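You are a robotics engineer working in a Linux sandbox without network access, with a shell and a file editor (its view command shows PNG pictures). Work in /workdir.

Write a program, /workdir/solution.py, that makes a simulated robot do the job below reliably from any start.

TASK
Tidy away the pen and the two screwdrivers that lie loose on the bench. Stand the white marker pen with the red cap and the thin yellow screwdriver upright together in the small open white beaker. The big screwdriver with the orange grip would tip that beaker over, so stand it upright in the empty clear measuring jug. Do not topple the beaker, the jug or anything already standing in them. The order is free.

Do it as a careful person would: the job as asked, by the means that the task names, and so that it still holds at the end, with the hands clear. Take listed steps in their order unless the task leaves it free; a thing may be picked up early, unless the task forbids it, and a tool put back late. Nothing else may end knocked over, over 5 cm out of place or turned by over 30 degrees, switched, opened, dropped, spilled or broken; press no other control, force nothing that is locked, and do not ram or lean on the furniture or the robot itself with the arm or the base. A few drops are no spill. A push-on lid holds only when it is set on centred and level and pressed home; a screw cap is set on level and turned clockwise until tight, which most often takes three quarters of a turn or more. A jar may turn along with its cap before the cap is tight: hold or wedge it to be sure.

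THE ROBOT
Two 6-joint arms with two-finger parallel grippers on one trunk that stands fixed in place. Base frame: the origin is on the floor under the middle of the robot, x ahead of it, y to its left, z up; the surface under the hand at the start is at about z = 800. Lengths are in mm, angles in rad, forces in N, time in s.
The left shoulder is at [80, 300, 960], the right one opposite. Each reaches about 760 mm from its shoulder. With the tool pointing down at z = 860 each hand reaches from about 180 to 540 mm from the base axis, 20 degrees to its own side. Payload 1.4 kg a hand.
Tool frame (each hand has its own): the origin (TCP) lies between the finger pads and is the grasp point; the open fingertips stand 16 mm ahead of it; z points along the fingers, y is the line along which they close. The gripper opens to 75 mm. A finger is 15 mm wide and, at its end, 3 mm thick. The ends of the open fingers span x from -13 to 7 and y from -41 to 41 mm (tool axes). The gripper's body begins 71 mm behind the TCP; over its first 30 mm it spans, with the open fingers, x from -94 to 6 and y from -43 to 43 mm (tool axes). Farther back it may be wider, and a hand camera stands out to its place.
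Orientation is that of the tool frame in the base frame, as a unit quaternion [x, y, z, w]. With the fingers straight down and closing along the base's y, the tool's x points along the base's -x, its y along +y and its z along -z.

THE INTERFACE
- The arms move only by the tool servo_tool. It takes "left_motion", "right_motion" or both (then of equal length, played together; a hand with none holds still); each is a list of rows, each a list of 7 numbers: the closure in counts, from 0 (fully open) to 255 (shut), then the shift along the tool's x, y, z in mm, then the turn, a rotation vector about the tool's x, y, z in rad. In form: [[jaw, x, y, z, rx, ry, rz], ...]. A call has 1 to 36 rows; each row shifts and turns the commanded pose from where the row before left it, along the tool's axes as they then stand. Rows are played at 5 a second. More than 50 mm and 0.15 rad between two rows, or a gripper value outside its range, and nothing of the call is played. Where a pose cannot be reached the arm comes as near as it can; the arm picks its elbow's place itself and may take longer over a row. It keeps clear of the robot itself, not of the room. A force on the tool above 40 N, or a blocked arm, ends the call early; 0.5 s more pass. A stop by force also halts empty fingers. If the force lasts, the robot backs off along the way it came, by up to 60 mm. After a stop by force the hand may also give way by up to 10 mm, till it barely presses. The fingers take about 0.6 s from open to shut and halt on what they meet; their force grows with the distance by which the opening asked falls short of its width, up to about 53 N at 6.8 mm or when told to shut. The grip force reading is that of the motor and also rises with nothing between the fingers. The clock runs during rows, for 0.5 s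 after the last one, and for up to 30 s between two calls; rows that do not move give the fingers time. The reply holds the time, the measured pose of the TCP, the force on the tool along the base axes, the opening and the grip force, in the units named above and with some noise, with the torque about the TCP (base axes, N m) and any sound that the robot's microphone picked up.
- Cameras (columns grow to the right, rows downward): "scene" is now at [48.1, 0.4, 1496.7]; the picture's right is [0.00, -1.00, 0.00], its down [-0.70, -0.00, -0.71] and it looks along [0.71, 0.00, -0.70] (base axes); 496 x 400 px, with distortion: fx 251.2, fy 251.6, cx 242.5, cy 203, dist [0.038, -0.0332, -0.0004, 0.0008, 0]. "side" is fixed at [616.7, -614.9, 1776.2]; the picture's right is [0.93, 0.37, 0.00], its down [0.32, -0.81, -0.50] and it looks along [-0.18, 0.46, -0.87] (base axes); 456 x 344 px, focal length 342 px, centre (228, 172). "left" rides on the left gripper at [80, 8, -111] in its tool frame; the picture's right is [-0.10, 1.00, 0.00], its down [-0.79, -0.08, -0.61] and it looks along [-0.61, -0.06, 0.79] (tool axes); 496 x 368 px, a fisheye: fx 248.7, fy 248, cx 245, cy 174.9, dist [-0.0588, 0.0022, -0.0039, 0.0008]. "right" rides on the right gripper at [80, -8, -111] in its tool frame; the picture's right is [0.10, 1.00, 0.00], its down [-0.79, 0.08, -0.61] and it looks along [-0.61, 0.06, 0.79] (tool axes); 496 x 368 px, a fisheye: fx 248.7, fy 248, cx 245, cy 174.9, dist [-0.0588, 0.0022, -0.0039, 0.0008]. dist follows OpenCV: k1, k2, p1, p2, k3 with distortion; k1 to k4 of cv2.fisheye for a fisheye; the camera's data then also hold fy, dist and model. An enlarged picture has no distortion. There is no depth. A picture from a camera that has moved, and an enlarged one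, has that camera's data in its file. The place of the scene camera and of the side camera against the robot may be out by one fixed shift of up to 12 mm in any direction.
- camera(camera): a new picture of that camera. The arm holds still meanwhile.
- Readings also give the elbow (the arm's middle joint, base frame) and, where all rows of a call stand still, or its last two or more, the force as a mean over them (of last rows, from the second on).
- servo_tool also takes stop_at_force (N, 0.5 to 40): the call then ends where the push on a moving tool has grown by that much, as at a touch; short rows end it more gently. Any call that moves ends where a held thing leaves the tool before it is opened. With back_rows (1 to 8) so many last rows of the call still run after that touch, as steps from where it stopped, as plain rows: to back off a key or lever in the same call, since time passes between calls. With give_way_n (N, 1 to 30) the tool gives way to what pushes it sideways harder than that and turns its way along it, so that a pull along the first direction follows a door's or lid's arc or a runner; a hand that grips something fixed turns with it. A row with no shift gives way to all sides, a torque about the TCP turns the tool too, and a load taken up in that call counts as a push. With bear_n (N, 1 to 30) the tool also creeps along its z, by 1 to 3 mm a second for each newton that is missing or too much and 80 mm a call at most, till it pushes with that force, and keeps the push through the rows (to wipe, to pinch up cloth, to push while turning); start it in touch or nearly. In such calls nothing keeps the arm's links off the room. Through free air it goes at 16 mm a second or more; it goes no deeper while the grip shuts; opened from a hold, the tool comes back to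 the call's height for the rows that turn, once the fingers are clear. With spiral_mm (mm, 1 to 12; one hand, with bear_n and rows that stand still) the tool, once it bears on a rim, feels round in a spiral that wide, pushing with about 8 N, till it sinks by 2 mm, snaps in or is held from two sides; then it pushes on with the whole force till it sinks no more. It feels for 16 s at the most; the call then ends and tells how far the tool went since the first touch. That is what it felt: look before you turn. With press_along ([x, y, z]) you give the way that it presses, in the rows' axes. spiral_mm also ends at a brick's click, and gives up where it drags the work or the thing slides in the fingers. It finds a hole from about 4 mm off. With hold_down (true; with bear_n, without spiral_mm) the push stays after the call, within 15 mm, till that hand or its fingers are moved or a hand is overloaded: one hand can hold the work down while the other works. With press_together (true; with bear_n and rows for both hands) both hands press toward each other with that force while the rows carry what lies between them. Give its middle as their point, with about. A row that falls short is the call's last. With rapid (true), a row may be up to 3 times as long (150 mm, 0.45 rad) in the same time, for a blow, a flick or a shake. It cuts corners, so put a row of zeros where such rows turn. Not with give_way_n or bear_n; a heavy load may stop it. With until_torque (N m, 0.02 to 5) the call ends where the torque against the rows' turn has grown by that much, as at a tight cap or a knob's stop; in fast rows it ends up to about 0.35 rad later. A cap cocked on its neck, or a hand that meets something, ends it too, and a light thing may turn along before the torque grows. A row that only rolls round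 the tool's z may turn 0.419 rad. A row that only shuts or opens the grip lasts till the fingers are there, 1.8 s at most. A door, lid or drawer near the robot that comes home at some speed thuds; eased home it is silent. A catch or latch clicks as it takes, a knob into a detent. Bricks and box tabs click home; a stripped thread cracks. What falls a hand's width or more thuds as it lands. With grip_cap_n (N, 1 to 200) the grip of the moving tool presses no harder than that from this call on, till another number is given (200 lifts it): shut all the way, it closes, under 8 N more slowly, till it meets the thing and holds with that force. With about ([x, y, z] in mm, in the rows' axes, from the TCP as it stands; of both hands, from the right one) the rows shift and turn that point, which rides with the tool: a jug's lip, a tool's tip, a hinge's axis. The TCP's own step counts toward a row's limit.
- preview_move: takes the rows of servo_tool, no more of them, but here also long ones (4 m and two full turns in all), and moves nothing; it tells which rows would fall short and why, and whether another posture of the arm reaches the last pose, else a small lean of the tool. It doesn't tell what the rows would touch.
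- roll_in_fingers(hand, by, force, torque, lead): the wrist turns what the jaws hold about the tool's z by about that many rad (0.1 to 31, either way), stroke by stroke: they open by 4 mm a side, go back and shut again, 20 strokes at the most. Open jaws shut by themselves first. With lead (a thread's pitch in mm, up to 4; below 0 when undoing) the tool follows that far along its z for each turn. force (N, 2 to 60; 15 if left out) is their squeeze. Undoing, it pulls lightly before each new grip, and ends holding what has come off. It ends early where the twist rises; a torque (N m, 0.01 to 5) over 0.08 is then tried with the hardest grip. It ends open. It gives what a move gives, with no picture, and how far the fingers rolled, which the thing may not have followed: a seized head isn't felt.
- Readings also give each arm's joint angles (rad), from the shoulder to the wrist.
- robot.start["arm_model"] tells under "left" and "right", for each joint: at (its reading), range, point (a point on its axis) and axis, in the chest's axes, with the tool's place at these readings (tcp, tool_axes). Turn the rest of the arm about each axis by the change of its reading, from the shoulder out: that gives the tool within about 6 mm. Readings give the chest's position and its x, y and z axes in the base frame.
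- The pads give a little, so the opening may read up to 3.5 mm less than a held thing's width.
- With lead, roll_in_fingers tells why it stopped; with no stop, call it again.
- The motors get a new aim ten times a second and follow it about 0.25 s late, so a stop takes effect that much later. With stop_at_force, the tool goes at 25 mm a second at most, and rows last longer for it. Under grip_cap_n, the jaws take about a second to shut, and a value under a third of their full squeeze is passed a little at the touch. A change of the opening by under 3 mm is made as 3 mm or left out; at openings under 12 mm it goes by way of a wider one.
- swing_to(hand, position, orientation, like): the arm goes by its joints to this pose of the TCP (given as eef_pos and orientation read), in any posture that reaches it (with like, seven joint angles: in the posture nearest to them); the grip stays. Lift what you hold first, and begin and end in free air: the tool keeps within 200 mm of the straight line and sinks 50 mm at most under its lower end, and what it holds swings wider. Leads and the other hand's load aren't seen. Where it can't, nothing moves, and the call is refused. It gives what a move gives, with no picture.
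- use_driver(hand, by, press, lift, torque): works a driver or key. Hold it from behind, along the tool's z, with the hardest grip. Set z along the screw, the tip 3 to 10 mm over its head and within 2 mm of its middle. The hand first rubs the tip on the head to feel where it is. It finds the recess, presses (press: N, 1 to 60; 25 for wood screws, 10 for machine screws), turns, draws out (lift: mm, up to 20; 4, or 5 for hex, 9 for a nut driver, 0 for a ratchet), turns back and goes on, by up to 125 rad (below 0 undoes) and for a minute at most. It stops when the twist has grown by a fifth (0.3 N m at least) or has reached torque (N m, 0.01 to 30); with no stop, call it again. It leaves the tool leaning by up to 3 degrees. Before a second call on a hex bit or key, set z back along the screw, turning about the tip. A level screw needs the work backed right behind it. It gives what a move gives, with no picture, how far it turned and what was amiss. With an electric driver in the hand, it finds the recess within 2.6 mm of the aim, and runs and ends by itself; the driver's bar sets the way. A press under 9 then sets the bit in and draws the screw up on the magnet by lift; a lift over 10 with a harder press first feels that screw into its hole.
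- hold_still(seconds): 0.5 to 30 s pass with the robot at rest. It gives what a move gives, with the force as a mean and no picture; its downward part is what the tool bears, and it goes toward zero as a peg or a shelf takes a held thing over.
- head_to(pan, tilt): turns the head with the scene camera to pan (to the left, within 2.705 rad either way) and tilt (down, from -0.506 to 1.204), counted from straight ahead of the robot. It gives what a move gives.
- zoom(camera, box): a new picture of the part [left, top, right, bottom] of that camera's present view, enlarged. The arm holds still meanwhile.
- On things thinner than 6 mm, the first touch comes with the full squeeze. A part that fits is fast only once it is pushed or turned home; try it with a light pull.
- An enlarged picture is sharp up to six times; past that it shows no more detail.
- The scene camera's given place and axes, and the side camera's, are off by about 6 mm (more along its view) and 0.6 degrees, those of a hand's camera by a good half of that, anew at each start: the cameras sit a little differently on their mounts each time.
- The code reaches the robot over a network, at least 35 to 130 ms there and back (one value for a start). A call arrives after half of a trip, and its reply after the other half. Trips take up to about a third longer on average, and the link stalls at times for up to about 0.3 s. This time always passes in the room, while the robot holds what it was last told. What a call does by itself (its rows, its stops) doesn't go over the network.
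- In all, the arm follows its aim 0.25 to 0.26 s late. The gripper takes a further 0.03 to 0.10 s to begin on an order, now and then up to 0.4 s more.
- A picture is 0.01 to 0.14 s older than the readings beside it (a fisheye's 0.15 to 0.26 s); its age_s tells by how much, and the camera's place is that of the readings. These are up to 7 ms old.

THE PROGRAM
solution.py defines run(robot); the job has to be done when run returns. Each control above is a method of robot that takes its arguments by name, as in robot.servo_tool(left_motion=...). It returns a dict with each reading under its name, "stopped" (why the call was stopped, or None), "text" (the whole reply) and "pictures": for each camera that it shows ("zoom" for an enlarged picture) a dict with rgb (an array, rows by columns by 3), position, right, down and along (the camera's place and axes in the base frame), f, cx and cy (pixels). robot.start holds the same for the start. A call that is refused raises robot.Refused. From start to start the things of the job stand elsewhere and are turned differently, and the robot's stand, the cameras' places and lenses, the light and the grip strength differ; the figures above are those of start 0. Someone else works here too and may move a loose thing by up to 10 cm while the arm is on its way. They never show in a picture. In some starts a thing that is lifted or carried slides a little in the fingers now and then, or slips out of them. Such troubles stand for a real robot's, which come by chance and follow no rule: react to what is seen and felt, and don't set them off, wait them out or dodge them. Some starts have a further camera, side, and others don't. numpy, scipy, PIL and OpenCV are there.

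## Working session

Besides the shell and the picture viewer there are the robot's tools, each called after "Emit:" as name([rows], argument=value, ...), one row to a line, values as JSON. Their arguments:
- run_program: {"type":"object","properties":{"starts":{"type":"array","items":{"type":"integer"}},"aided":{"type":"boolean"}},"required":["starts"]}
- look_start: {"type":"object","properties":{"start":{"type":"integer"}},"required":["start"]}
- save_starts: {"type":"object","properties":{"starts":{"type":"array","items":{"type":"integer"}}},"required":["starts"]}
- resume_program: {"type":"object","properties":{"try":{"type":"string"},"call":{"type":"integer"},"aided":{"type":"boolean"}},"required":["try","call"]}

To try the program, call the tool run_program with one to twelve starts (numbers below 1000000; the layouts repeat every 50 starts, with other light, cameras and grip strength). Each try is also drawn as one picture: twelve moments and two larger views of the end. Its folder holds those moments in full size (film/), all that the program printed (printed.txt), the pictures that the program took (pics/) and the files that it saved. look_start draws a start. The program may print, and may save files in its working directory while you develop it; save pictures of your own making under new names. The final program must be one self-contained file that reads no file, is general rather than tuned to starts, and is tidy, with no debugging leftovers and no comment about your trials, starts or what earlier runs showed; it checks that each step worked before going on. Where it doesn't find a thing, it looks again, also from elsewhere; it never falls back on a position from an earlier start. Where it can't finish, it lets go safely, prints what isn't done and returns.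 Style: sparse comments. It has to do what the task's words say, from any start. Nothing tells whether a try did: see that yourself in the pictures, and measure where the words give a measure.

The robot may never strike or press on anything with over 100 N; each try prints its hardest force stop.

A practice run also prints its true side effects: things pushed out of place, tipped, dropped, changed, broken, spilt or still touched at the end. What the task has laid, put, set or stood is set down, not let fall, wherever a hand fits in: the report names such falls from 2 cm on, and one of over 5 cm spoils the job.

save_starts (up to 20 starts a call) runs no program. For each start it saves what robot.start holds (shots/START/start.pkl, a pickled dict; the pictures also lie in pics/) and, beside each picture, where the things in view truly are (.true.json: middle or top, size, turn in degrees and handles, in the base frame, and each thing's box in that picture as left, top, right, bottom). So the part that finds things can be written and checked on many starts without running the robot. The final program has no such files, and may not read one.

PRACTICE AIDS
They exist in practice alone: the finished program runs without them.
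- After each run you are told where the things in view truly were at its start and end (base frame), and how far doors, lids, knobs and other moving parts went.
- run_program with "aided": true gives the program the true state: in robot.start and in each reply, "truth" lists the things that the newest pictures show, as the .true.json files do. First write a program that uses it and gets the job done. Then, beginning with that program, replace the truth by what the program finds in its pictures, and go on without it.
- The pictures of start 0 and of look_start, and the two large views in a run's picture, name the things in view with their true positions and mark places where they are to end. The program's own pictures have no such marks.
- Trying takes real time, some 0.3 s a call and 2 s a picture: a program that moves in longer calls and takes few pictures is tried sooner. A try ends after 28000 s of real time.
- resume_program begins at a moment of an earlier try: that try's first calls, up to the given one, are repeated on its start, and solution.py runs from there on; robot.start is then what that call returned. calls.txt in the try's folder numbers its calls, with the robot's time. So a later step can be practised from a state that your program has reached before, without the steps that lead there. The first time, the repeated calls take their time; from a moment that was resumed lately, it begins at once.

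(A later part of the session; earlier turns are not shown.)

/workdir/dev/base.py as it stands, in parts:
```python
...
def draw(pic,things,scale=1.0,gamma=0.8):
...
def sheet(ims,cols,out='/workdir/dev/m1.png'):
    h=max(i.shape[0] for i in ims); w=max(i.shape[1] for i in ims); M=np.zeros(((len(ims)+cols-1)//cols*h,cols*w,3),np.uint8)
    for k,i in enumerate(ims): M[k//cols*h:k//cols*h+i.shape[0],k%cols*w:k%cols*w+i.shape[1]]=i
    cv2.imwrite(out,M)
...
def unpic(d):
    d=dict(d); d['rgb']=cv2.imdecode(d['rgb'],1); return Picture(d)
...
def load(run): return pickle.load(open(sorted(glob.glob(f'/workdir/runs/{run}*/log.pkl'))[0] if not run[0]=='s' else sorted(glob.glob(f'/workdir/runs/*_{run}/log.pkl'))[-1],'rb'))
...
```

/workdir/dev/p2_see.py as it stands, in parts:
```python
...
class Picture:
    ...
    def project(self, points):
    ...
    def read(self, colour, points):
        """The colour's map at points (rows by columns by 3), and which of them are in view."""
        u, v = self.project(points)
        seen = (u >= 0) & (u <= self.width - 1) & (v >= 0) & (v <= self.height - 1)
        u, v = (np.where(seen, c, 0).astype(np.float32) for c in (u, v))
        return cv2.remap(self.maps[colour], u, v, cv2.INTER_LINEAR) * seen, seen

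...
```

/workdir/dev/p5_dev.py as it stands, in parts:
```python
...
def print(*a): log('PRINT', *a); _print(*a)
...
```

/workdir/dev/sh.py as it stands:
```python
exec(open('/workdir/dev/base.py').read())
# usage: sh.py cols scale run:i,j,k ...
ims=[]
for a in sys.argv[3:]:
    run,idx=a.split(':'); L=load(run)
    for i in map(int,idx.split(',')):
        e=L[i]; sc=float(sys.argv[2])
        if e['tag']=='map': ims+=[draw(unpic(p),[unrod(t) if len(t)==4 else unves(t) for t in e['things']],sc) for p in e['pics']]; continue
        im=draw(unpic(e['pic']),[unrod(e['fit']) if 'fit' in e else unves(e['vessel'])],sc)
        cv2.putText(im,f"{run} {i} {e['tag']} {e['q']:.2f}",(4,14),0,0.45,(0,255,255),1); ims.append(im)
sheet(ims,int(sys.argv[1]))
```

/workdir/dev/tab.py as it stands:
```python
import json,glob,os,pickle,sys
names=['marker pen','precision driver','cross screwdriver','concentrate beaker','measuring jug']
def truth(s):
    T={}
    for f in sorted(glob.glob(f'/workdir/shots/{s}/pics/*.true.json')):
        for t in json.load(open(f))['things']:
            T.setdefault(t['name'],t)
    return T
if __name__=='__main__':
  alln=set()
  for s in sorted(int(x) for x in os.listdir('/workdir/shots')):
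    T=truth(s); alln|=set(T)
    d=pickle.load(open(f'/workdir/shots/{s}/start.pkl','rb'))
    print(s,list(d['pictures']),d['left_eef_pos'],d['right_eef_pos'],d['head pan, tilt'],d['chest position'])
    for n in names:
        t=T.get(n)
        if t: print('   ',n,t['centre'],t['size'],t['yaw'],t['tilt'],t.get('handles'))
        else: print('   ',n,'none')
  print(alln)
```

```bash
cd /workdir/dev; cat > ob.sh <<'EOF'
#!/bin/bash
# ob.sh 017_start9 [from] [to]: log without survey fits
grep -vE "find_vessel|find_lying|fit_standing|withdraw|PRINT" /workdir/runs/$1/out.txt | sed -e 's/  */ /g' -e 's/screwdriver//g' -e 's/dtip \[[^]]*\]//' | sed -n "${2:-1},${3:-400}p" | cut -c1-${4:-190}
EOF
chmod +x ob.sh; ./ob.sh 017_start9 1 20; echo; ./ob.sh 017_start10 | grep -A7 "choose_grasp big" | head -16; echo; ./ob.sh 017_start11 1 62
```

```text
[ 13.8 #15] survey left ['marker pen', 'thin ', 'big '] shift [0. 0. 0.] (4.2s)
[ 13.8 #15] choose_grasp marker pen left turned=False slant 26 cost 0.50 later 0.56 lay None (0.9s)
[ 26.3 #19] come_over marker pen q 0.60 d [-7.4 11.7 0. ]  ang 2.6 c [528.3 335.6 809. ] err [-9.7 -5.4 0. ] #9
[ 28.8 #22] come_over marker pen q 0.58 d [-1. 2.1 0. ]  ang 0.1 c [527.3 337.7 809. ] err [-10.7 -3.3 0. ] #10
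[ 30.2 #23] come_over (2.1s)
[ 37.5 #31] descend height -8.5 off [ 1. 0.5 -8.5] lag [-1.5 -1. -5.9] (0.0s)
[ 38.4 #33] pick marker pen q 0.96 d [ 9.4 -6.9 0. ]  ang 0.2 c [536.7 330.8 800.5] err [ -1.3 -10.2 -8.5] #11
[ 38.4 #33] pick SETBACK the marker pen is not between the fingers
[ 45.8 #42] survey left ['marker pen', 'thin ', 'big '] shift [-7.5 14.5 0. ] (4.7s)
[ 45.8 #42] choose_grasp marker pen left turned=False slant 26 cost 0.21 later 0.56 lay None (1.5s)
[ 60.0 #47] come_over marker pen q 0.58 d [-1.1 -2.6 0. ]  ang 1.8 c [527.3 336.1 809. ] err [-10.7 -4.9 0. ] #21
[ 61.4 #48] come_over (2.1s)
[ 67.9 #55] descend height -8.8 off [-0.5 -0.7 -8.8] lag [-0.6 0. -4.4] (0.0s)
[ 68.8 #57] pick marker pen q 0.95 d [10.1 -6.5 0. ]  ang 0.6 c [537.3 329.6 800.2] err [ -0.7 -11.4 -8.8] #22
[ 68.8 #57] pick SETBACK the marker pen is not between the fingers
[ 76.2 #66] survey left ['marker pen', 'thin ', 'big '] shift [-8. 12.4 0. ] (4.2s)
[ 76.2 #66] choose_grasp big  right turned=False slant -10 cost 0.06 later 0.41 lay [ 487.1 -436.1 816.8] (8.5s)
[ 95.7 #70] come_over big  q 0.78 d [1.4 7.5 0. ]  ang 2.0 c [ 501. -394.2 816.5] err [2. 1.8 1.5] #32
[ 102.5 #78] come_over big  q 0.79 d [-0.3 -1.5 0. ]  ang 0.2 c [ 500.7 -395.7 816.5] err [1.7 0.3 1.5] #33
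[ 104.2 #79] come_over (10.0s)

[ 194.1 #164] choose_grasp big  right turned=True slant 0 cost 0.00 later 0.31 lay [ 474.5 -438.6 816. ] (4.7s)
[ 209.3 #170] come_over big  q 0.52 d [-4.8 19.2 0. ]  ang 1.5 c [ 496.7 -414.3 816.5] err [-9.3 10.7 1.5] #70
[ 209.3 #170] come_over SETBACK the big  is not where it was
[ 216.2 #179] survey left ['big '] shift [ 0.1 -0.1 0. ] (3.1s)
[ 216.2 #179] choose_grasp big  right turned=True slant 0 cost 0.00 later 0.31 lay [ 474.5 -438.6 816. ] (4.8s)
[ 232.3 #186] come_over big  q 0.53 d [-3.8 18.4 0. ]  ang 1.8 c [ 497.7 -415.1 816.5] err [-8.3 9.9 1.5] #80
[ 232.3 #186] come_over SETBACK the big  is not where it was
[ 239.5 #195] survey left ['big '] shift [ 0.1 -0.1 0. ] (3.2s)
[ 239.5 #195] choose_grasp big  right turned=True slant 0 cost 0.00 later 0.31 lay [ 474.5 -438.6 816. ] (4.8s)
[ 254.2 #200] come_over big  q 0.50 d [-4.9 19. 0. ]  ang 1.6 c [ 496.6 -414.4 816.5] err [-9.4 10.6 1.5] #90
[ 254.2 #200] come_over SETBACK the big  is not where it was
[ 261.8 #209] survey left ['big '] shift [ 0.1 -0.1 0. ] (2.9s)
[ 261.8 #209] choose_grasp big  right turned=True slant 0 cost 0.00 later 0.31 lay [ 474.5 -438.6 816. ] (5.1s)
[ 275.7 #213] come_over big  q 0.53 d [-4.3 18.5 0. ]  ang 1.6 c [ 497.2 -414.9 816.5] err [-8.8 10.1 1.5] #100
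[ 275.7 #213] come_over SETBACK the big  is not where it was
[ 282.8 #222] survey left ['big '] shift [ 0.1 -0.1 0. ] (3.0s)

[ 13.4 #15] survey left ['marker pen', 'thin ', 'big '] shift [0. 0. 0.] (3.5s)
[ 13.4 #15] choose_grasp marker pen left turned=False slant 12 cost 0.51 later 0.73 lay None (1.1s)
[ 28.5 #19] come_over marker pen q 0.79 d [-18.9 4.4 0. ]  ang 2.2 c [612.1 283.6 809. ] err [ 6.1 -1.4 0. ] #9
[ 32.5 #24] come_over marker pen q 0.83 d [-0.6 -0.1 0. ]  ang 0.2 c [611.4 283.5 809. ] err [ 5.4 -1.5 0. ] #10
[ 34.1 #25] come_over (2.5s)
[ 39.6 #31] descend height 4.5 off [-0.6 -0.2 4.5] lag [ -1.5 -1. -13.8] (0.0s)
[ 40.4 #33] pick marker pen q 0.86 d [ 0. -1.8 0. ]  ang 1.5 c [611.8 281.6 813.5] err [ 5.8 -3.4 4.5] #11
[ 42.3 #34] set_opening 0 -> width 18.2 (0.0s)
[ 45.1 #37] see_in_hand marker pen q 0.89 d [ 1.2 -0.2 0.2]  ang 0.6 c [610.5 283. 846.6] err [ 7.5 -3. 3.6] #12
[ 45.1 #37] pick pinch 106.7 at [ 0. 1.2 10.4] axis [-0.98, -0.01, -0.22] w 18.2 (0.3s)
[ 54.8 #41] see_in_hand marker pen q 0.59 d [-0.8 -0.4 -0.8]  ang 0.2 c [628.7 66.1 960. ] err [11.7 -0.9 -9. ] #13
[ 54.8 #42] check_vessel beaker q 0.90 d [ 0.1 -0.1 0. ] at [631.8 36. 800. ] err [ 4.8 -6. ] #14
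[ 54.8 #42] see_over_vessel marker pen q 0.75 d [16.5 -0.4 0. ]  ang 8.5 c [639.5 65.3 953.7] err [ 22.5 -1.7 -15.3] #15
[ 58.5 #46] see_in_hand marker pen q 0.49 d [ 0.2 0.1 -0.2]  ang 0.4 c [635.7 37. 959.4] err [12.7 -3. -8.6] #16
[ 58.5 #47] check_vessel beaker q 0.91 d [-0.7 -0.2 0. ] at [614.6 36.3 800. ] err [-12.4 -5.7] #17
[ 58.5 #47] see_over_vessel marker pen q 0.82 d [0.8 0.8 0. ]  ang 7.1 c [631.6 37.2 951.9] err [ 8.6 -2.8 -16.1] #18
[ 61.5 #51] see_in_hand marker pen q 0.53 d [-0.1 -0.1 0.1]  ang 0.3 c [632.2 36.8 958.8] err [12.2 -3.2 -8.2] #19
[ 61.5 #52] check_vessel beaker q 0.86 d [0.5 0.3 0. ] at [614.2 35.8 800. ] err [-12.8 -6.2] #20
[ 61.5 #52] see_over_vessel marker pen q 0.83 d [-0.7 0.3 0. ]  ang 6.7 c [626.8 36.8 951.4] err [ 6.8 -3.2 -16.6] #21
[ 61.5 #52] aim_at_vessel pinch 107.7 droop 8.0 cost 0.85 spot [-2.5 0. 3. ] axis [0.19, 0.0, 0.98] way [0.04, 0.0, 1.0] z [0.45, -0.86, -0.25] shift [-37.1 3.9 0. ] (1.6s)
[ 68.4 #59] descend height 22.6 off [ 0.9 0. 22.6] lag [-0.3 -0. -6.7] (0.0s)
[ 68.4 #60] check_vessel beaker q 0.85 d [-1.2 -0.2 0. ] at [613.7 35.2 800. ] err [-12.3 -6.8] #22
[ 75.9 #69] descend height -15.1 off [ 1.4 -0.1 -15.1] lag [ -3.5 0.6 -15. ] (0.0s)
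[ 75.9 #70] check_vessel beaker q 0.78 d [-0.4 -2.2 0. ] at [613.2 33. 800. ] err [-11.8 -7. ] #23
[ 76.8 #71] lower_in (0.3s)
[ 78.4 #72] set_opening 45 -> width 45.2 (0.0s)
[ 78.4 #72] stand (1.9s)
[ 89.0 #81] survey left ['thin ', 'big '] shift [-37.1 3.9 0. ] (3.2s)
[ 89.0 #81] choose_grasp thin  left turned=False slant 26 cost 0.03 later 3.15 lay None (15.7s)
[ 114.3 #85] come_over thin  q 0.87 d [ 9.3 -7.5 0. ]  ang 2.4 c [476.1 367.4 805.4] err [-6.9 -7.6 0.4] #33
[ 116.3 #88] come_over thin  q 0.88 d [0.6 0.5 0. ]  ang 0.0 c [476.7 367.8 805.4] err [-6.3 -7.2 0.4] #34
[ 117.5 #89] come_over (16.4s)
[ 125.2 #98] descend height -6.3 off [ 0.4 0.1 -6.3] lag [ -1.6 -3.4 -11.1] (0.0s)
[ 125.9 #100] pick thin  q 0.97 d [ 3.8 -2.5 0. ]  ang 0.1 c [480.5 365.3 799.1] err [-2.5 -9.7 -5.9] #35
[ 127.7 #101] set_opening 0 -> width 10.6 (0.0s)
[ 130.3 #104] see_in_hand thin  q 0.81 d [ 2.2 -1.4 0. ]  ang 1.2 c [472.2 355.2 838.1] err [-2.8 -8.8 -7.9] #36
[ 130.3 #104] pick pinch 111.5 at [ 0. -1.1 12.9] axis [-0.9, -0.02, -0.44] w 10.6 (0.3s)
[ 143.3 #108] see_in_hand thin  q 0.75 d [0.3 0.3 1.2]  ang 0.7 c [606.9 30.5 961.9] err [ 3.9 3.5 -3.1] #37
[ 143.3 #109] check_vessel beaker q 0.86 d [-0.6 -0.5 0. ] at [623.7 27. 800. ] err [ -1.3 -13. ] #38
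[ 143.3 #109] see_over_vessel thin  q 0.72 d [ -9.7 -11. 0. ]  ang 12.2 c [606.1 15.4 960.6] err [ 3.1 -11.6 -4.4] #39
[ 155.8 #118] see_in_hand thin  q 0.74 d [0.4 0. 2. ]  ang 0.7 c [639.8 53.7 953.3] err [ 8.8 0.7 -1.7] #40
[ 155.8 #119] check_vessel beaker q 0.86 d [0.4 0.3 0. ] at [633.8 38.2 800. ] err [ 8.8 -1.8] #41
[ 155.8 #119] see_over_vessel thin  q 0.61 d [4.8 1.3 0. ]  ang 3.4 c [645.1 52.5 952.2] err [14.1 -0.5 -2.8] #42
[ 161.2 #125] see_in_hand thin  q 0.71 d [-0.1 -0.3 -2.2]  ang 0.2 c [637.2 46.1 948.4] err [ 9.2 2.1 -5.6] #43
[ 161.2 #126] check_vessel beaker q 0.87 d [ 0.1 -0.1 0. ] at [629.1 36.8 800. ] err [ 4.1 -3.2] #44
[ 161.2 #126] see_over_vessel thin  q 0.66 d [4.5 0.2 0. ]  ang 3.9 c [641.5 43.2 947.7] err [13.5 -0.8 -6.3] #45
[ 161.2 #126] aim_at_vessel pinch 110.5 droop 1.0 cost 11.59 spot [-2. 3.5 3. ] axis [-0.07, 0.12, 0.99] way [0.2, -0.05, 1.0] z [0.46, -0.8, -0.37] shift [-25.9 7. 0. ] (1.8s)
[ 164.3 #129] descend height 72.4 off [15.5 -3.9 72.4] lag [-6.5 1.6 -8.5] (0.0s)
[ 164.3 #130] check_vessel beaker q 0.86 d [0. 0.1 0. ] at [624.6 36.7 800. ] err [-0.4 -3.3] #46
[ 166.1 #131] lower_in SETBACK the thin  met something on its way into the beaker
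[ 172.3 #136] see_in_hand thin  q 0.75 d [-0.1 -0.2 0.1]  ang 0.2 c [612.6 45.6 971. ] err [ 4.6 2.6 -3. ] #47
[ 172.3 #137] check_vessel beaker q 0.86 d [ 0.1 -0.4 0. ] at [624.7 36.3 800. ] err [-0.3 -3.7] #48
[ 172.3 #137] see_over_vessel thin  q 0.71 d [8. 1. 0.]  ang 6.1 c [623. 42.4 962. ] err [ 15. -0.6 -12. ] #49
[ 178.3 #142] see_in_hand thin  q 0.75 d [0.3 0.2 0.5]  ang 0.3 c [649.9 19.1 992. ] err [ 3.9 1.1 -5. ] #50
[ 178.3 #143] check_vessel beaker q 0.86 d [-0.8 0. 0. ] at [615.9 35.4 800. ] err [-9.1 -4.6] #51
[ 178.3 #143] see_over_vessel thin  q 0.64 d [15.2 -1.4 0. ]  ang 5.9 c [662.1 14.2 982.7] err [ 16.1 -3.8 -14.3] #52
[ 180.9 #144] STOP stopped in row 6 (left hand): the arm was blocked; the commanded pose is now the measured one
[ 180.9 #144] aim_at_vessel SETBACK the left arm was held up: stopped in row 6 (left hand): the arm was blocked; the commanded pose is now the measured one
[ 180.9 #144] stand SETBACK the left arm was held up: stopped in row 6 (left hand): the arm was blocked; the commanded pose is now the measured one
[ 195.2 #148] see_in_hand thin  q 0.83 d [ 0.8 -1.5 -0.1]  ang 0.7 c [465.1 365.6 848.1] err [-2.9 -7.4 -5.9] #53
[ 204.2 #158] descend height -6.9 off [ 3.5 -1.1 -6.9] lag [ 13.3 -5.2 -13.2] (0.0s)
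[ 206.5 #160] set_opening 41 -> width 40.7 (0.0s)
```

```bash
cd /workdir/dev; python sh.py 3 0.9 017_start9:10,11 017_start10:70 017_start11:21,45,52
```

```text
(no output)
```

View /workdir/dev/m1.png

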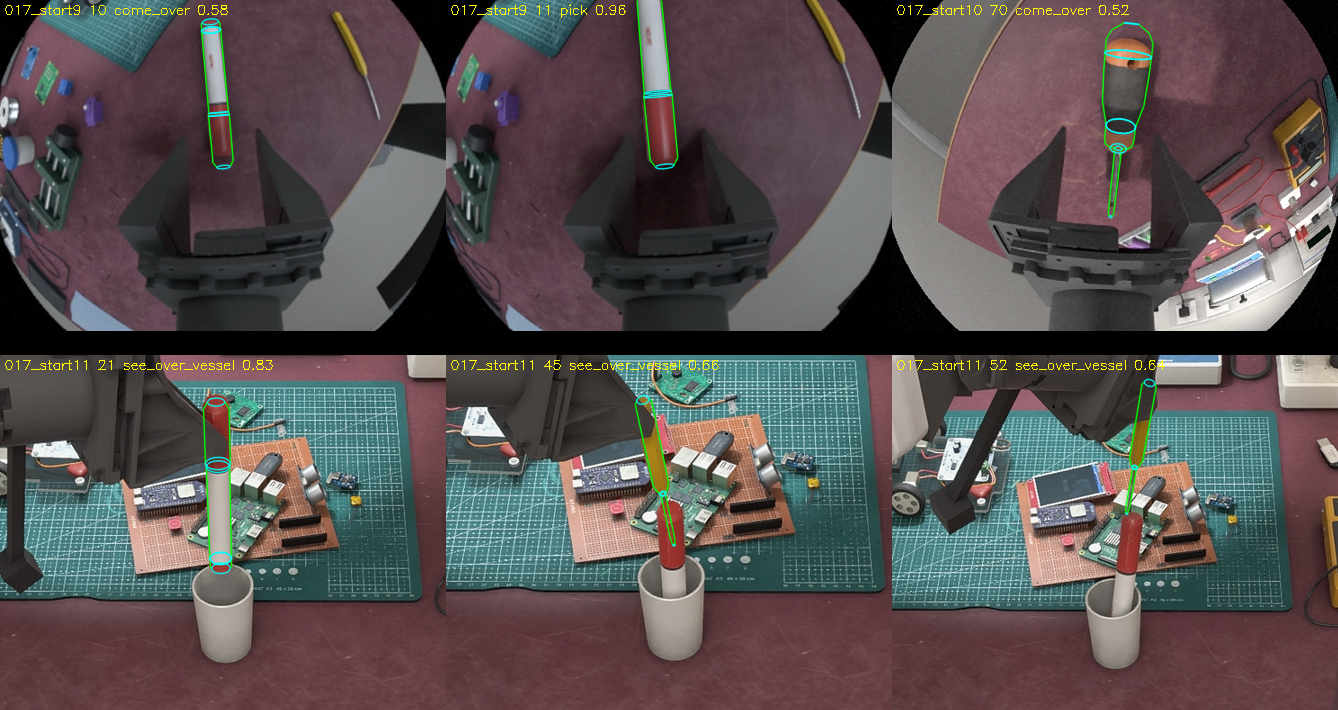

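```bash
cd /workdir/dev; ./ob.sh 017_start16 1 400 170 | grep -vE "see_in_hand|come_over|set_open" | head -60; echo; ./ob.sh 017_start14 1 400 170 | grep -vE "see_in_hand|set_open|check_vessel" | sed -n '8,60p'
```

```text
[ 13.5 #15] survey left ['marker pen', 'thin ', 'big '] shift [0. 0. 0.] (4.5s)
[ 13.5 #15] choose_grasp marker pen left turned=False slant 19 cost 0.03 later 0.61 lay None (2.9s)
[ 43.7 #32] descend height -0.5 off [-0. 0.9 -0.5] lag [ -1.7 0.6 -11.5] (0.0s)
[ 44.5 #34] pick marker pen q 0.96 d [-2. 6.8 0. ]  ang 0.1 c [417.6 349.5 808.6] err [-7.4 2.5 -0.4] #11
[ 48.9 #38] pick pinch 115.0 at [ 0. -0.9 8.5] axis [-0.94, -0.0, -0.33] w 18.4 (0.3s)
[ 60.3 #44] check_vessel beaker q 0.98 d [ 0.3 -0.2 0. ] at [533.9 102.2 800. ] err [-3.1 -8.8] #14
[ 60.3 #44] see_over_vessel marker pen q 0.94 d [ 2.6 -17.7 0. ]  ang 2.2 c [539.5 119.4 963.4] err [ -6.5 -11.6 3.4] #15
[ 64.3 #49] check_vessel beaker q 0.88 d [0.6 0. 0. ] at [532. 120. 800.] err [-5. 9.] #17
[ 64.3 #49] see_over_vessel marker pen q 0.82 d [-1.8 4.1 0. ]  ang 3.4 c [541.9 118.4 951.2] err [-12.1 5.4 6.2] #18
[ 68.9 #56] check_vessel beaker q 0.87 d [-1.7 -0.2 0. ] at [532.1 115.6 800. ] err [-4.9 4.6] #20
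[ 68.9 #56] see_over_vessel marker pen q 0.79 d [-0.1 -1.8 0. ]  ang 3.9 c [547.3 107.8 953.8] err [-9.7 0.8 5.8] #21
[ 74.9 #65] check_vessel beaker q 0.90 d [1. 0.2 0. ] at [533.2 117.6 800. ] err [-3.8 6.6] #23
[ 74.9 #65] see_over_vessel marker pen q 0.80 d [-1.7 -2.1 0. ]  ang 4.0 c [540.4 108.9 952.1] err [-10.6 1.9 6.1] #24
[ 79.4 #72] check_vessel beaker q 0.88 d [0.9 0.1 0. ] at [535.8 119.8 800. ] err [-1.2 8.8] #26
[ 79.4 #72] see_over_vessel marker pen q 0.79 d [1.3 0.8 0. ]  ang 3.6 c [548.6 113.5 950.9] err [-7.4 4.5 4.9] #27
[ 79.4 #72] aim_at_vessel pinch 117.3 droop 8.0 cost 0.08 spot [-2.2 1.2 3. ] axis [0.16, -0.09, 0.98] way [0.03, -0.02, 1.0] z [0.41, -0.81, -0.42] shift [-20.4 -7.4 0. 
[ 83.8 #76] descend height 27.1 off [ 0.9 -1. 27.1] lag [-0.1 0.8 -5.2] (0.0s)
[ 83.8 #77] check_vessel beaker q 0.90 d [-0.2 -0. 0. ] at [534.3 119.1 800. ] err [-3.7 8.1] #28
[ 87.4 #81] descend height 7.0 off [ 2.3 -1.2 7. ] lag [ -3. 1.9 -13. ] (0.0s)
[ 87.4 #82] check_vessel beaker q 0.92 d [ 7.4 -3. 0. ] at [541.7 116.1 800. ] err [-3.3 7.1] #29
[ 91.0 #83] lower_in SETBACK the beaker has moved
[ 93.0 #87] check_vessel beaker q 0.98 d [-3.2 1.2 0. ] at [538.5 117.3 800. ] err [-3.5 8.3] #31
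[ 93.0 #87] see_over_vessel marker pen q 0.88 d [-1.6 0.3 0. ]  ang 3.0 c [533.7 141. 952.1] err [-9.3 4. 6.1] #32
[ 101.4 #98] check_vessel beaker q 0.89 d [-0.1 -0.8 0. ] at [540. 116.2 800. ] err [-2. 7.2] #34
[ 101.4 #98] see_over_vessel marker pen q 0.79 d [1.3 1.1 0. ]  ang 3.4 c [552.4 111.7 952.2] err [-8.6 3.7 6.2] #35
[ 101.4 #98] aim_at_vessel pinch 117.4 droop 8.0 cost 0.08 spot [-2.2 1.2 3. ] axis [0.16, -0.09, 0.98] way [0.03, -0.02, 1.0] z [0.41, -0.8, -0.43] shift [-20.2 -8.8 0. 
[ 106.9 #103] descend height 26.1 off [ 0.8 -0.8 26.1] lag [ 0.2 0. -4.7] (0.0s)
[ 106.9 #104] check_vessel beaker q 0.90 d [3.3 0.2 0. ] at [542. 115.2 800. ] err [-3. 6.2] #36
[ 110.5 #108] descend height 7.5 off [ 2.6 -0.1 7.5] lag [ -3. 0.5 -12.8] (0.0s)
[ 110.5 #109] check_vessel beaker q 0.96 d [ 7.6 -1.9 0. ] at [549.6 113.3 800. ] err [-2.4 6.3] #37
[ 114.0 #110] lower_in SETBACK the beaker has moved
[ 116.0 #114] check_vessel beaker q 0.98 d [-4.4 1. 0. ] at [545.2 114.3 800. ] err [-3.8 6.3] #39
[ 116.0 #114] see_over_vessel marker pen q 0.88 d [-1.2 -0.9 0. ]  ang 3.1 c [543. 138.6 950.2] err [-9. 2.6 6.2] #40
[ 121.8 #122] check_vessel beaker q 0.87 d [-1.2 -1.1 0. ] at [545.1 114.1 800. ] err [-3.9 6.1] #42
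[ 121.8 #122] see_over_vessel marker pen q 0.78 d [2.1 1.3 0. ]  ang 3.6 c [561.4 109.7 952.6] err [-7.6 2.7 5.6] #43
[ 126.2 #129] check_vessel beaker q 0.90 d [1.6 1. 0. ] at [544.7 113.8 800. ] err [-4.3 5.8] #45
[ 126.2 #129] see_over_vessel marker pen q 0.79 d [-2.3 0.6 0. ]  ang 3.2 c [551.5 105.9 952.9] err [-11.5 1.9 6.9] #46
[ 129.8 #135] check_vessel beaker q 0.86 d [ 0.2 -0. 0. ] at [547.3 113.1 800. ] err [-1.7 5.1] #48
[ 129.8 #135] see_over_vessel marker pen q 0.78 d [ 2.1 -1.8 0. ]  ang 3.4 c [560.7 104.9 951.3] err [-7.3 1.9 5.3] #49
[ 129.8 #135] aim_at_vessel pinch 117.4 droop 8.0 cost 0.08 spot [-2.2 1.2 3. ] axis [0.16, -0.09, 0.98] way [0.03, -0.02, 1.0] z [0.42, -0.8, -0.43] shift [-20.8 -8.1 0.
[ 134.2 #139] descend height 25.1 off [ 1.4 -1.1 25.1] lag [ 0.4 1.7 -4.6] (0.0s)
[ 134.2 #140] check_vessel beaker q 0.91 d [ 1.6 -0.6 0. ] at [546.8 114.3 800. ] err [-3.2 7.3] #50
[ 137.8 #144] descend height 7.4 off [ 3.1 -0.8 7.4] lag [ -2.6 2.3 -13.8] (0.0s)
[ 137.8 #145] check_vessel beaker q 0.95 d [ 8.2 -1.6 0. ] at [555. 112.7 800. ] err [-4. 6.7] #51
[ 141.3 #146] lower_in SETBACK the beaker has moved
[ 141.3 #146] stand SETBACK the beaker has moved
[ 160.3 #160] descend height -1.5 off [ 0.1 0.4 -1.5] lag [-0.2 2. -9.3] (0.0s)
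[ 162.7 #162] lay (0.4s)
[ 174.8 #173] survey left ['marker pen', 'thin ', 'big '] shift [-20.8 -8.1 0. ] (4.3s)
[ 174.8 #173] choose_grasp marker pen left turned=False slant 19 cost 0.00 later 0.61 lay None (2.3s)
[ 203.7 #190] descend height -0.7 off [-0.1 1.1 -0.7] lag [ -0.4 0.1 -11.9] (0.0s)
[ 204.5 #192] pick marker pen q 0.91 d [-2.2 5.6 0. ]  ang 0.5 c [420.3 348.7 808.3] err [-8.7 1.7 -0.7] #66
[ 208.9 #196] pick pinch 116.2 at [ 0. -0.4 8.6] axis [-0.94, -0.0, -0.34] w 18.4 (0.3s)
[ 221.4 #203] check_vessel beaker q 0.94 d [-0.7 -0.5 0. ] at [547.2 96.8 800. ] err [-5.8 -9.2] #69
[ 221.4 #203] see_over_vessel marker pen q 0.86 d [ -1.1 -15.8 0. ]  ang 2.5 c [542.7 113.4 966.1] err [-10.3 -12.6 5.1] #70
[ 225.6 #209] check_vessel beaker q 0.89 d [1. 1. 0.] at [549.4 113.7 800. ] err [-3.6 7.7] #72
[ 225.6 #209] see_over_vessel marker pen q 0.75 d [0.1 2.6 0. ]  ang 3.3 c [560.4 109.5 951.2] err [-9.6 3.5 5.2] #73
[ 230.9 #217] check_vessel beaker q 0.89 d [0.1 0.1 0. ] at [549.3 111.1 800. ] err [-3.7 5.1] #75
[ 230.9 #217] see_over_vessel marker pen q 0.74 d [-1.7 -0.1 0. ]  ang 3.0 c [559.2 104.5 952.1] err [-10.8 0.5 7.1] #76
[ 230.9 #217] aim_at_vessel pinch 117.4 droop 8.0 cost 0.08 spot [-2.2 1.2 3. ] axis [0.16, -0.09, 0.98] way [0.03, -0.02, 1.0] z [0.41, -0.8, -0.45] shift [-19.2 -10.7 0

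[ 44.4 #38] pick pinch 107.0 at [ 0. -0. 7.5] axis [-1.0, 0.01, -0.08] w 19.1 (0.3s)
[ 54.8 #44] see_over_vessel marker pen q 0.74 d [ 5.7 -1. -0. ]  ang 1.9 c [575.6 42.6 968. ] err [ 11.6 -2.4 -10. ] #15
[ 59.3 #50] see_over_vessel marker pen q 0.80 d [0.2 1.7 0. ]  ang 2.0 c [577.4 12.7 950.9] err [ 5.4 -2.3 -9.1] #18
[ 59.3 #50] aim_at_vessel pinch 108.2 droop 8.0 cost 0.88 spot [-2.2 1.2 3. ] axis [0.16, -0.09, 0.98] way [0.03, -0.02, 1.0] z [0.28, -0.94, -0.18] shift [-4. -7.4 0. ] 
[ 63.6 #54] descend height 27.9 off [ 0.9 -0.7 27.9] lag [-1.7 -1.6 -7.5] (0.0s)
[ 70.3 #63] descend height -7.2 off [ 1.7 -1. -7.2] lag [ -4.6 1.4 -16.9] (0.0s)
[ 71.3 #65] lower_in (0.2s)
[ 72.8 #66] stand (2.0s)
[ 83.3 #75] survey left ['thin ', 'big '] shift [-4. -7.4 0. ] (3.5s)
[ 83.3 #75] choose_grasp thin  left turned=False slant 0 cost 0.00 later 3.98 lay [432.1 106.5 816. ] (13.7s)
[ 109.2 #79] come_over thin  q 0.94 d [7.2 2.5 0. ]  ang 1.1 c [387.2 89.5 805.4] err [ 3.2 -1.5 0.4] #30
[ 111.2 #82] come_over thin  q 0.94 d [1.2 1.4 0. ]  ang 0.6 c [388.3 90.8 805.4] err [ 4.3 -0.2 0.4] #31
[ 112.4 #83] come_over (14.5s)
[ 118.5 #90] descend height 2.1 off [ 0.3 -0. 2.1] lag [ -1.4 2.5 -12.2] (0.0s)
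[ 119.3 #92] pick thin  q 0.27 d [ 9.1 -28.2 0. ]  ang 0.7 c [397.3 62.5 807.6] err [-21.7 37.5 2.6] #32
[ 119.3 #92] pick SETBACK the thin  is not between the fingers
[ 128.5 #101] survey left ['thin ', 'big '] shift [ 4.3 -3.5 0. ] (3.4s)
[ 128.5 #101] choose_grasp thin  left turned=False slant -20 cost 1.50 later 4.83 lay [472.7 79.7 817.1] (13.9s)
[ 155.2 #105] come_over thin  q 0.95 d [-0.4 -1.9 0. ]  ang 0.6 c [422. 21.8 805.4] err [ 3. -3.2 0.4] #42
[ 156.6 #106] come_over (14.4s)
[ 162.7 #113] descend height 0.6 off [ 0.4 -0.7 0.6] lag [ -2.7 1.7 -12.6] (0.0s)
[ 163.5 #115] pick thin  q 0.83 d [ 1.8 -2.4 0. ]  ang 0.0 c [423.8 19.4 806. ] err [ 4.8 -5.6 1. ] #43
[ 168.2 #119] pick pinch 86.8 at [ 0. -1.1 12.5] axis [-0.94, -0.01, 0.35] w 10.6 (0.3s)
[ 186.5 #132] descend height 1.4 off [0.6 0.2 1.4] lag [ -1.4 3.9 -14.4] (0.0s)
[ 188.8 #134] lay (0.5s)
[ 198.1 #143] survey left ['thin ', 'big '] shift [ 3.8 -5.4 0. ] (3.7s)
[ 198.1 #143] choose_grasp thin  left turned=False slant 26 cost 0.28 later 4.52 lay None (19.0s)
[ 230.8 #149] come_over thin  q 0.96 d [-4.3 1.9 0. ]  ang 1.0 c [459.9 57.5 805.4] err [-2.1 2.5 0.4] #55
[ 232.0 #150] come_over (19.4s)
[ 238.9 #158] descend height 0.3 off [ 0.3 -1.1 0.3] lag [ -3.3 2. -15.6] (0.0s)
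[ 239.7 #160] pick thin  q 0.99 d [ 1.4 -1.1 0. ]  ang 0.0 c [461.3 56.4 805.9] err [-0.7 1.4 0.9] #56
[ 244.2 #164] pick pinch 106.4 at [ 0. -0.6 13. ] axis [-0.89, -0.01, -0.45] w 10.6 (0.3s)
[ 254.4 #169] see_over_vessel thin  q 0.74 d [-0.2 -0.5 0. ]  ang 0.7 c [542.5 63.4 953.9] err [ 3.5 0.4 -2.1] #60
[ 263.3 #180] see_over_vessel thin  q 0.66 d [-1.8 -1.5 0. ]  ang 0.1 c [565.5 36.9 945.7] err [ 3.5 0.9 -3.3] #63
[ 265.5 #184] see_over_vessel thin  q 0.68 d [-1.2 -0.6 0. ]  ang 0.3 c [568.6 38.1 949.2] err [ 4.6 2.1 -1.8] #66
[ 265.5 #184] aim_at_vessel pinch 104.7 droop 1.0 cost 4.52 spot [-12.1 -7. 3. ] axis [0.01, 0.2, 0.98] way [0.08, 0.17, 1.0] z [0.6, -0.74, -0.32] shift [ 3. -1.1 0. ] (
[ 271.4 #190] descend height 31.8 off [ 3.3 5.9 31.8] lag [-1.1 -1.8 -5.2] (0.0s)
[ 275.2 #195] descend height 6.9 off [ 2.4 -0.7 6.9] lag [ -4.2 -0.7 -13.7] (0.0s)
[ 276.1 #197] lower_in (0.2s)
[ 277.7 #198] stand (2.2s)
[ 288.0 #208] survey left ['thin ', 'big '] shift [ 3. -1.1 0. ] (3.4s)
[ 288.0 #208] choose_grasp thin  left turned=False slant -20 cost 5.37 later 3.98 lay [512.9 137.6 818.6] (14.9s)
[ 317.1 #213] come_over thin  q 0.26 d [-47.8 1. 0. ]  ang 5.6 c [580.8 41.7 805.4] err [ 17.8 8.7 -71.6] #80
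[ 317.1 #213] come_over SETBACK the thin  is not where it was
[ 327.3 #224] survey left ['thin ', 'big '] shift [ 3. -1.1 0. ] (3.6s)
[ 327.3 #224] choose_grasp big  right turned=False slant 19 cost 0.05 later 0.05 lay None (0.9s)
[ 337.2 #228] come_over big  q 0.67 d [ 4.5 -9.8 0. ]  ang 1.8 c [ 399.5 -353.7 816.5] err [ 5.5 -9.7 1.5] #92
[ 339.8 #231] come_over big  q 0.66 d [-0.3 -2.4 0. ]  ang 0.2 c [ 399.3 -356.1 816.5] err [ 5.3 -12.1 1.5] #93
[ 341.7 #232] come_over (2.9s)
[ 347.8 #239] descend height 2.5 off [ 0.5 -0.7 2.5] lag [ -1.2 2.3 -11.6] (0.0s)
[ 348.6 #241] pick big  q 0.59 d [-1. 0.4 0. ]  ang 0.2 c [ 398.4 -355.7 819.2] err [ 4.4 -11.7 4.2] #94
[ 353.2 #245] pick pinch 172.8 at [0. 0.7 2.4] axis [-0.95, -0.03, -0.31] w 32.0 (0.3s)
[ 367.6 #252] see_over_vessel big  q 0.52 d [ 4.5 -12.7 0. ]  ang 2.1 c [ 485.3 -160. 1070.3] err [ 5.3 -9. 7.3] #98
```

View /workdir/runs/017_start11/film.png

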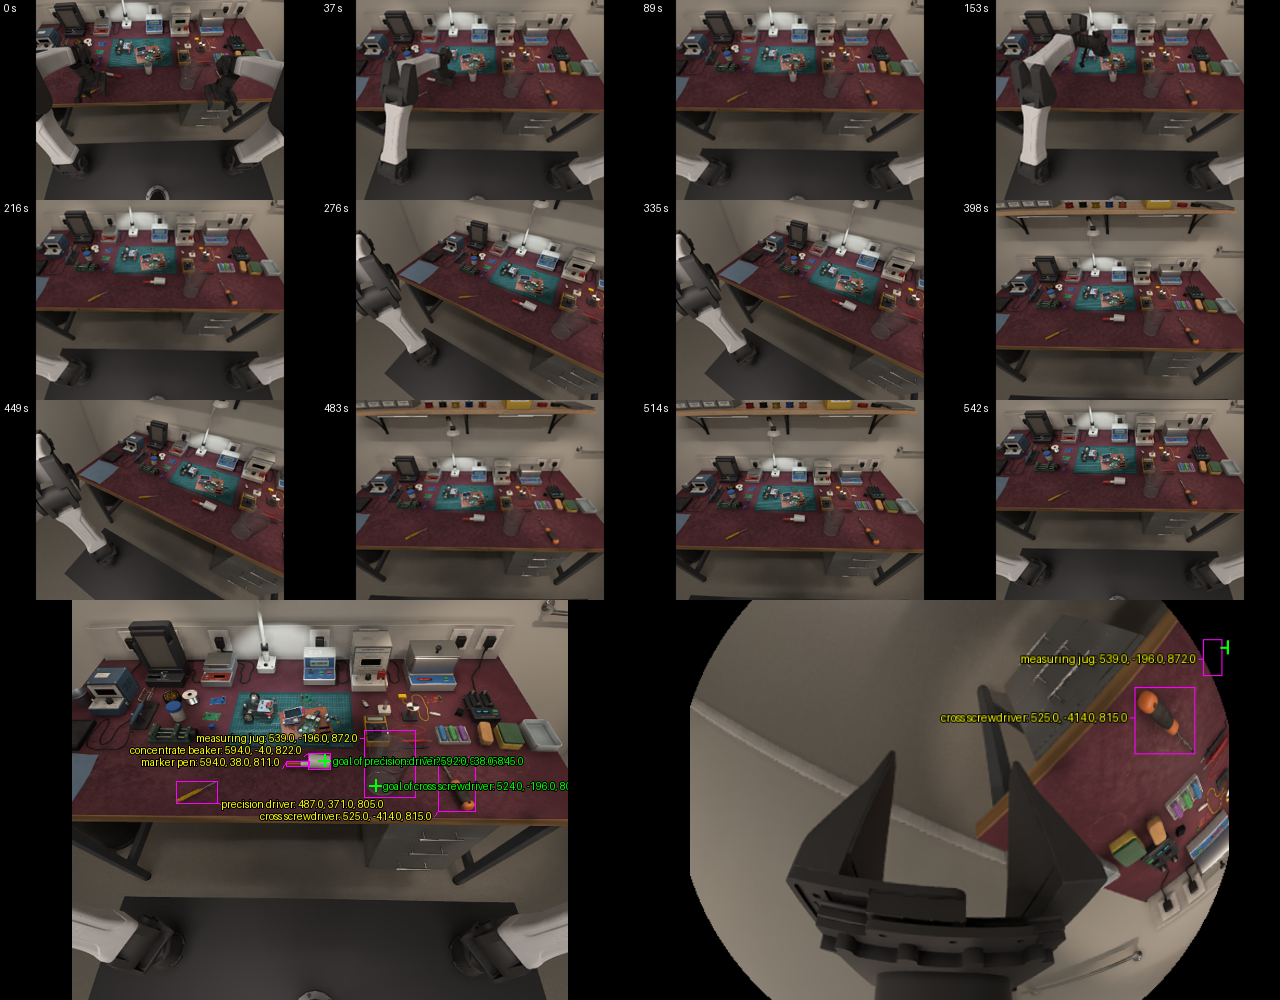

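```bash
cd /workdir/dev; grep -E "#(6[4-9]|7[0-9])$" ../runs/017_start14/out.txt | sed -e 's/  */ /g' | cut -c1-170; cat > t15.py <<'EOF'
exec(open('/workdir/dev/base.py').read())
L=load('017_start14'); ims=[]
for i in (66,67,68,69):
    e=L[i]; pic=unpic(e['pic']); u,w=pic.project(np.array([580,20,880.])); im=draw(pic,[],1.6,0.7)
    y0=max(0,int(1.6*w)-190); ims.append(im[y0:y0+380,max(0,int(1.6*u)-150):int(1.6*u)+150])
    for n in('precision driver','marker pen','concentrate beaker'): t=e['truth'][n]; print(i,n,t['centre'],t['yaw'],t['tilt'])
sheet(ims,4)
EOF
python t15.py
```

```text
[ 265.5 #183] see_in_hand thin screwdriver q 0.71 d [0. 0.2 0.7] dtip [0.1 0.2 0.7] ang 0.0 c [569.7 38.5 950.2] err [ 5.7 2.5 -0.8] #64
[ 265.5 #184] check_vessel beaker q 0.92 d [-0.5 -0.2 0. ] at [574.7 19.4 800. ] err [0.7 1.4] #65
[ 265.5 #184] see_over_vessel thin screwdriver q 0.68 d [-1.2 -0.6 0. ] dtip [-1. -0.1 -0.1] ang 0.3 c [568.6 38.1 949.2] err [ 4.6 2.1 -1.8] #66
[ 271.4 #191] check_vessel beaker q 0.76 d [ 5.3 -1.5 0. ] at [581.1 18.5 800. ] err [4.1 2.5] #67
[ 275.2 #196] check_vessel beaker q 0.82 d [ 2.9 -2.6 0. ] at [584.1 15.9 800. ] err [4.1 1.9] #68
[ 288.0 #203] find_vessel beaker q 0.80 d [-0.6 -0.5 0. ] at [583.1 16.1 800. ] err [3.1 2.1] #69
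[ 288.0 #204] find_vessel jug q 0.59 d [-0.2 0.1 0. ] at [ 483.5 -129.8 800. ] err [1.8 3.7] #70
[ 288.0 #205] fit_standing marker pen q 0.87 d [-0.6 7.3 0. ] dtip [-0.6 7.3 0. ] ang 7.6 c [596. 10.8 867.2] err [ 6. 1.8 -2.8] #71
[ 288.0 #205] fit_standing marker pen q 0.87 d [-5.2 9.5 0. ] dtip [-5.2 9.5 0. ] ang 20.0 c [596.1 11.2 866.4] err [ 6.1 2.2 -3.6] #72
[ 288.0 #206] fit_standing thin screwdriver q 0.63 d [16.1 -5.4 0. ] dtip [16.1 -5.4 0. ] ang 21.3 c [568.3 28.7 859.4] err [ 5.3 -4.3 -17.6] #73
[ 288.0 #206] fit_standing thin screwdriver q 1.00 d [ 16.6 -19.3 0. ] dtip [ 16.6 -19.3 0. ] ang 40.6 c [584.5 35.9 852. ] err [ 21.5 2.9 -25. ] #74
[ 288.0 #207] find_lying thin screwdriver q 0.59 d [0.1 1.5 0. ] dtip [-0.4 1.8 0. ] ang 0.5 c [650.7 78.8 805.4] err [ 87.7 45.8 -71.6] #75
[ 288.0 #207] find_lying thin screwdriver q 0.61 d [3.6 6.4 0. ] dtip [4.4 5.8 0. ] ang 0.7 c [627.6 41.3 805.4] err [ 64.6 8.3 -71.6] #76
[ 288.0 #208] find_lying big screwdriver q 0.82 d [-1.1 1.3 0. ] dtip [-0.9 1.4 0. ] ang 0.1 c [ 394.4 -344.1 816.5] err [ 0.4 -0.1 1.5] #77
[ 288.0 #208] find_lying big screwdriver q 0.17 d [-4.2 8.7 0. ] dtip [-4.7 8.5 0. ] ang 0.3 c [ 455.2 -504.4 816.5] err [ 61.2 -160.4 1.5] #78
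66 precision driver [564.0, 36.0, 951.0] -91.0 100
66 marker pen [580.0, 8.0, 870.0] -43.0 72
66 concentrate beaker [574.0, 18.0, 834.0] 152.0 0
67 precision driver [565.0, 32.0, 901.0] -84.0 101
67 marker pen [584.0, 7.0, 870.0] -43.0 73
67 concentrate beaker [577.0, 16.0, 834.0] 153.0 0
68 precision driver [566.0, 25.0, 877.0] -78.0 102
68 marker pen [588.0, 5.0, 870.0] -45.0 73
68 concentrate beaker [580.0, 14.0, 834.0] 152.0 0
69 precision driver [563.0, 33.0, 877.0] -62.0 130
69 marker pen [590.0, 9.0, 870.0] -38.0 75
69 concentrate beaker [580.0, 14.0, 834.0] 153.0 0
```

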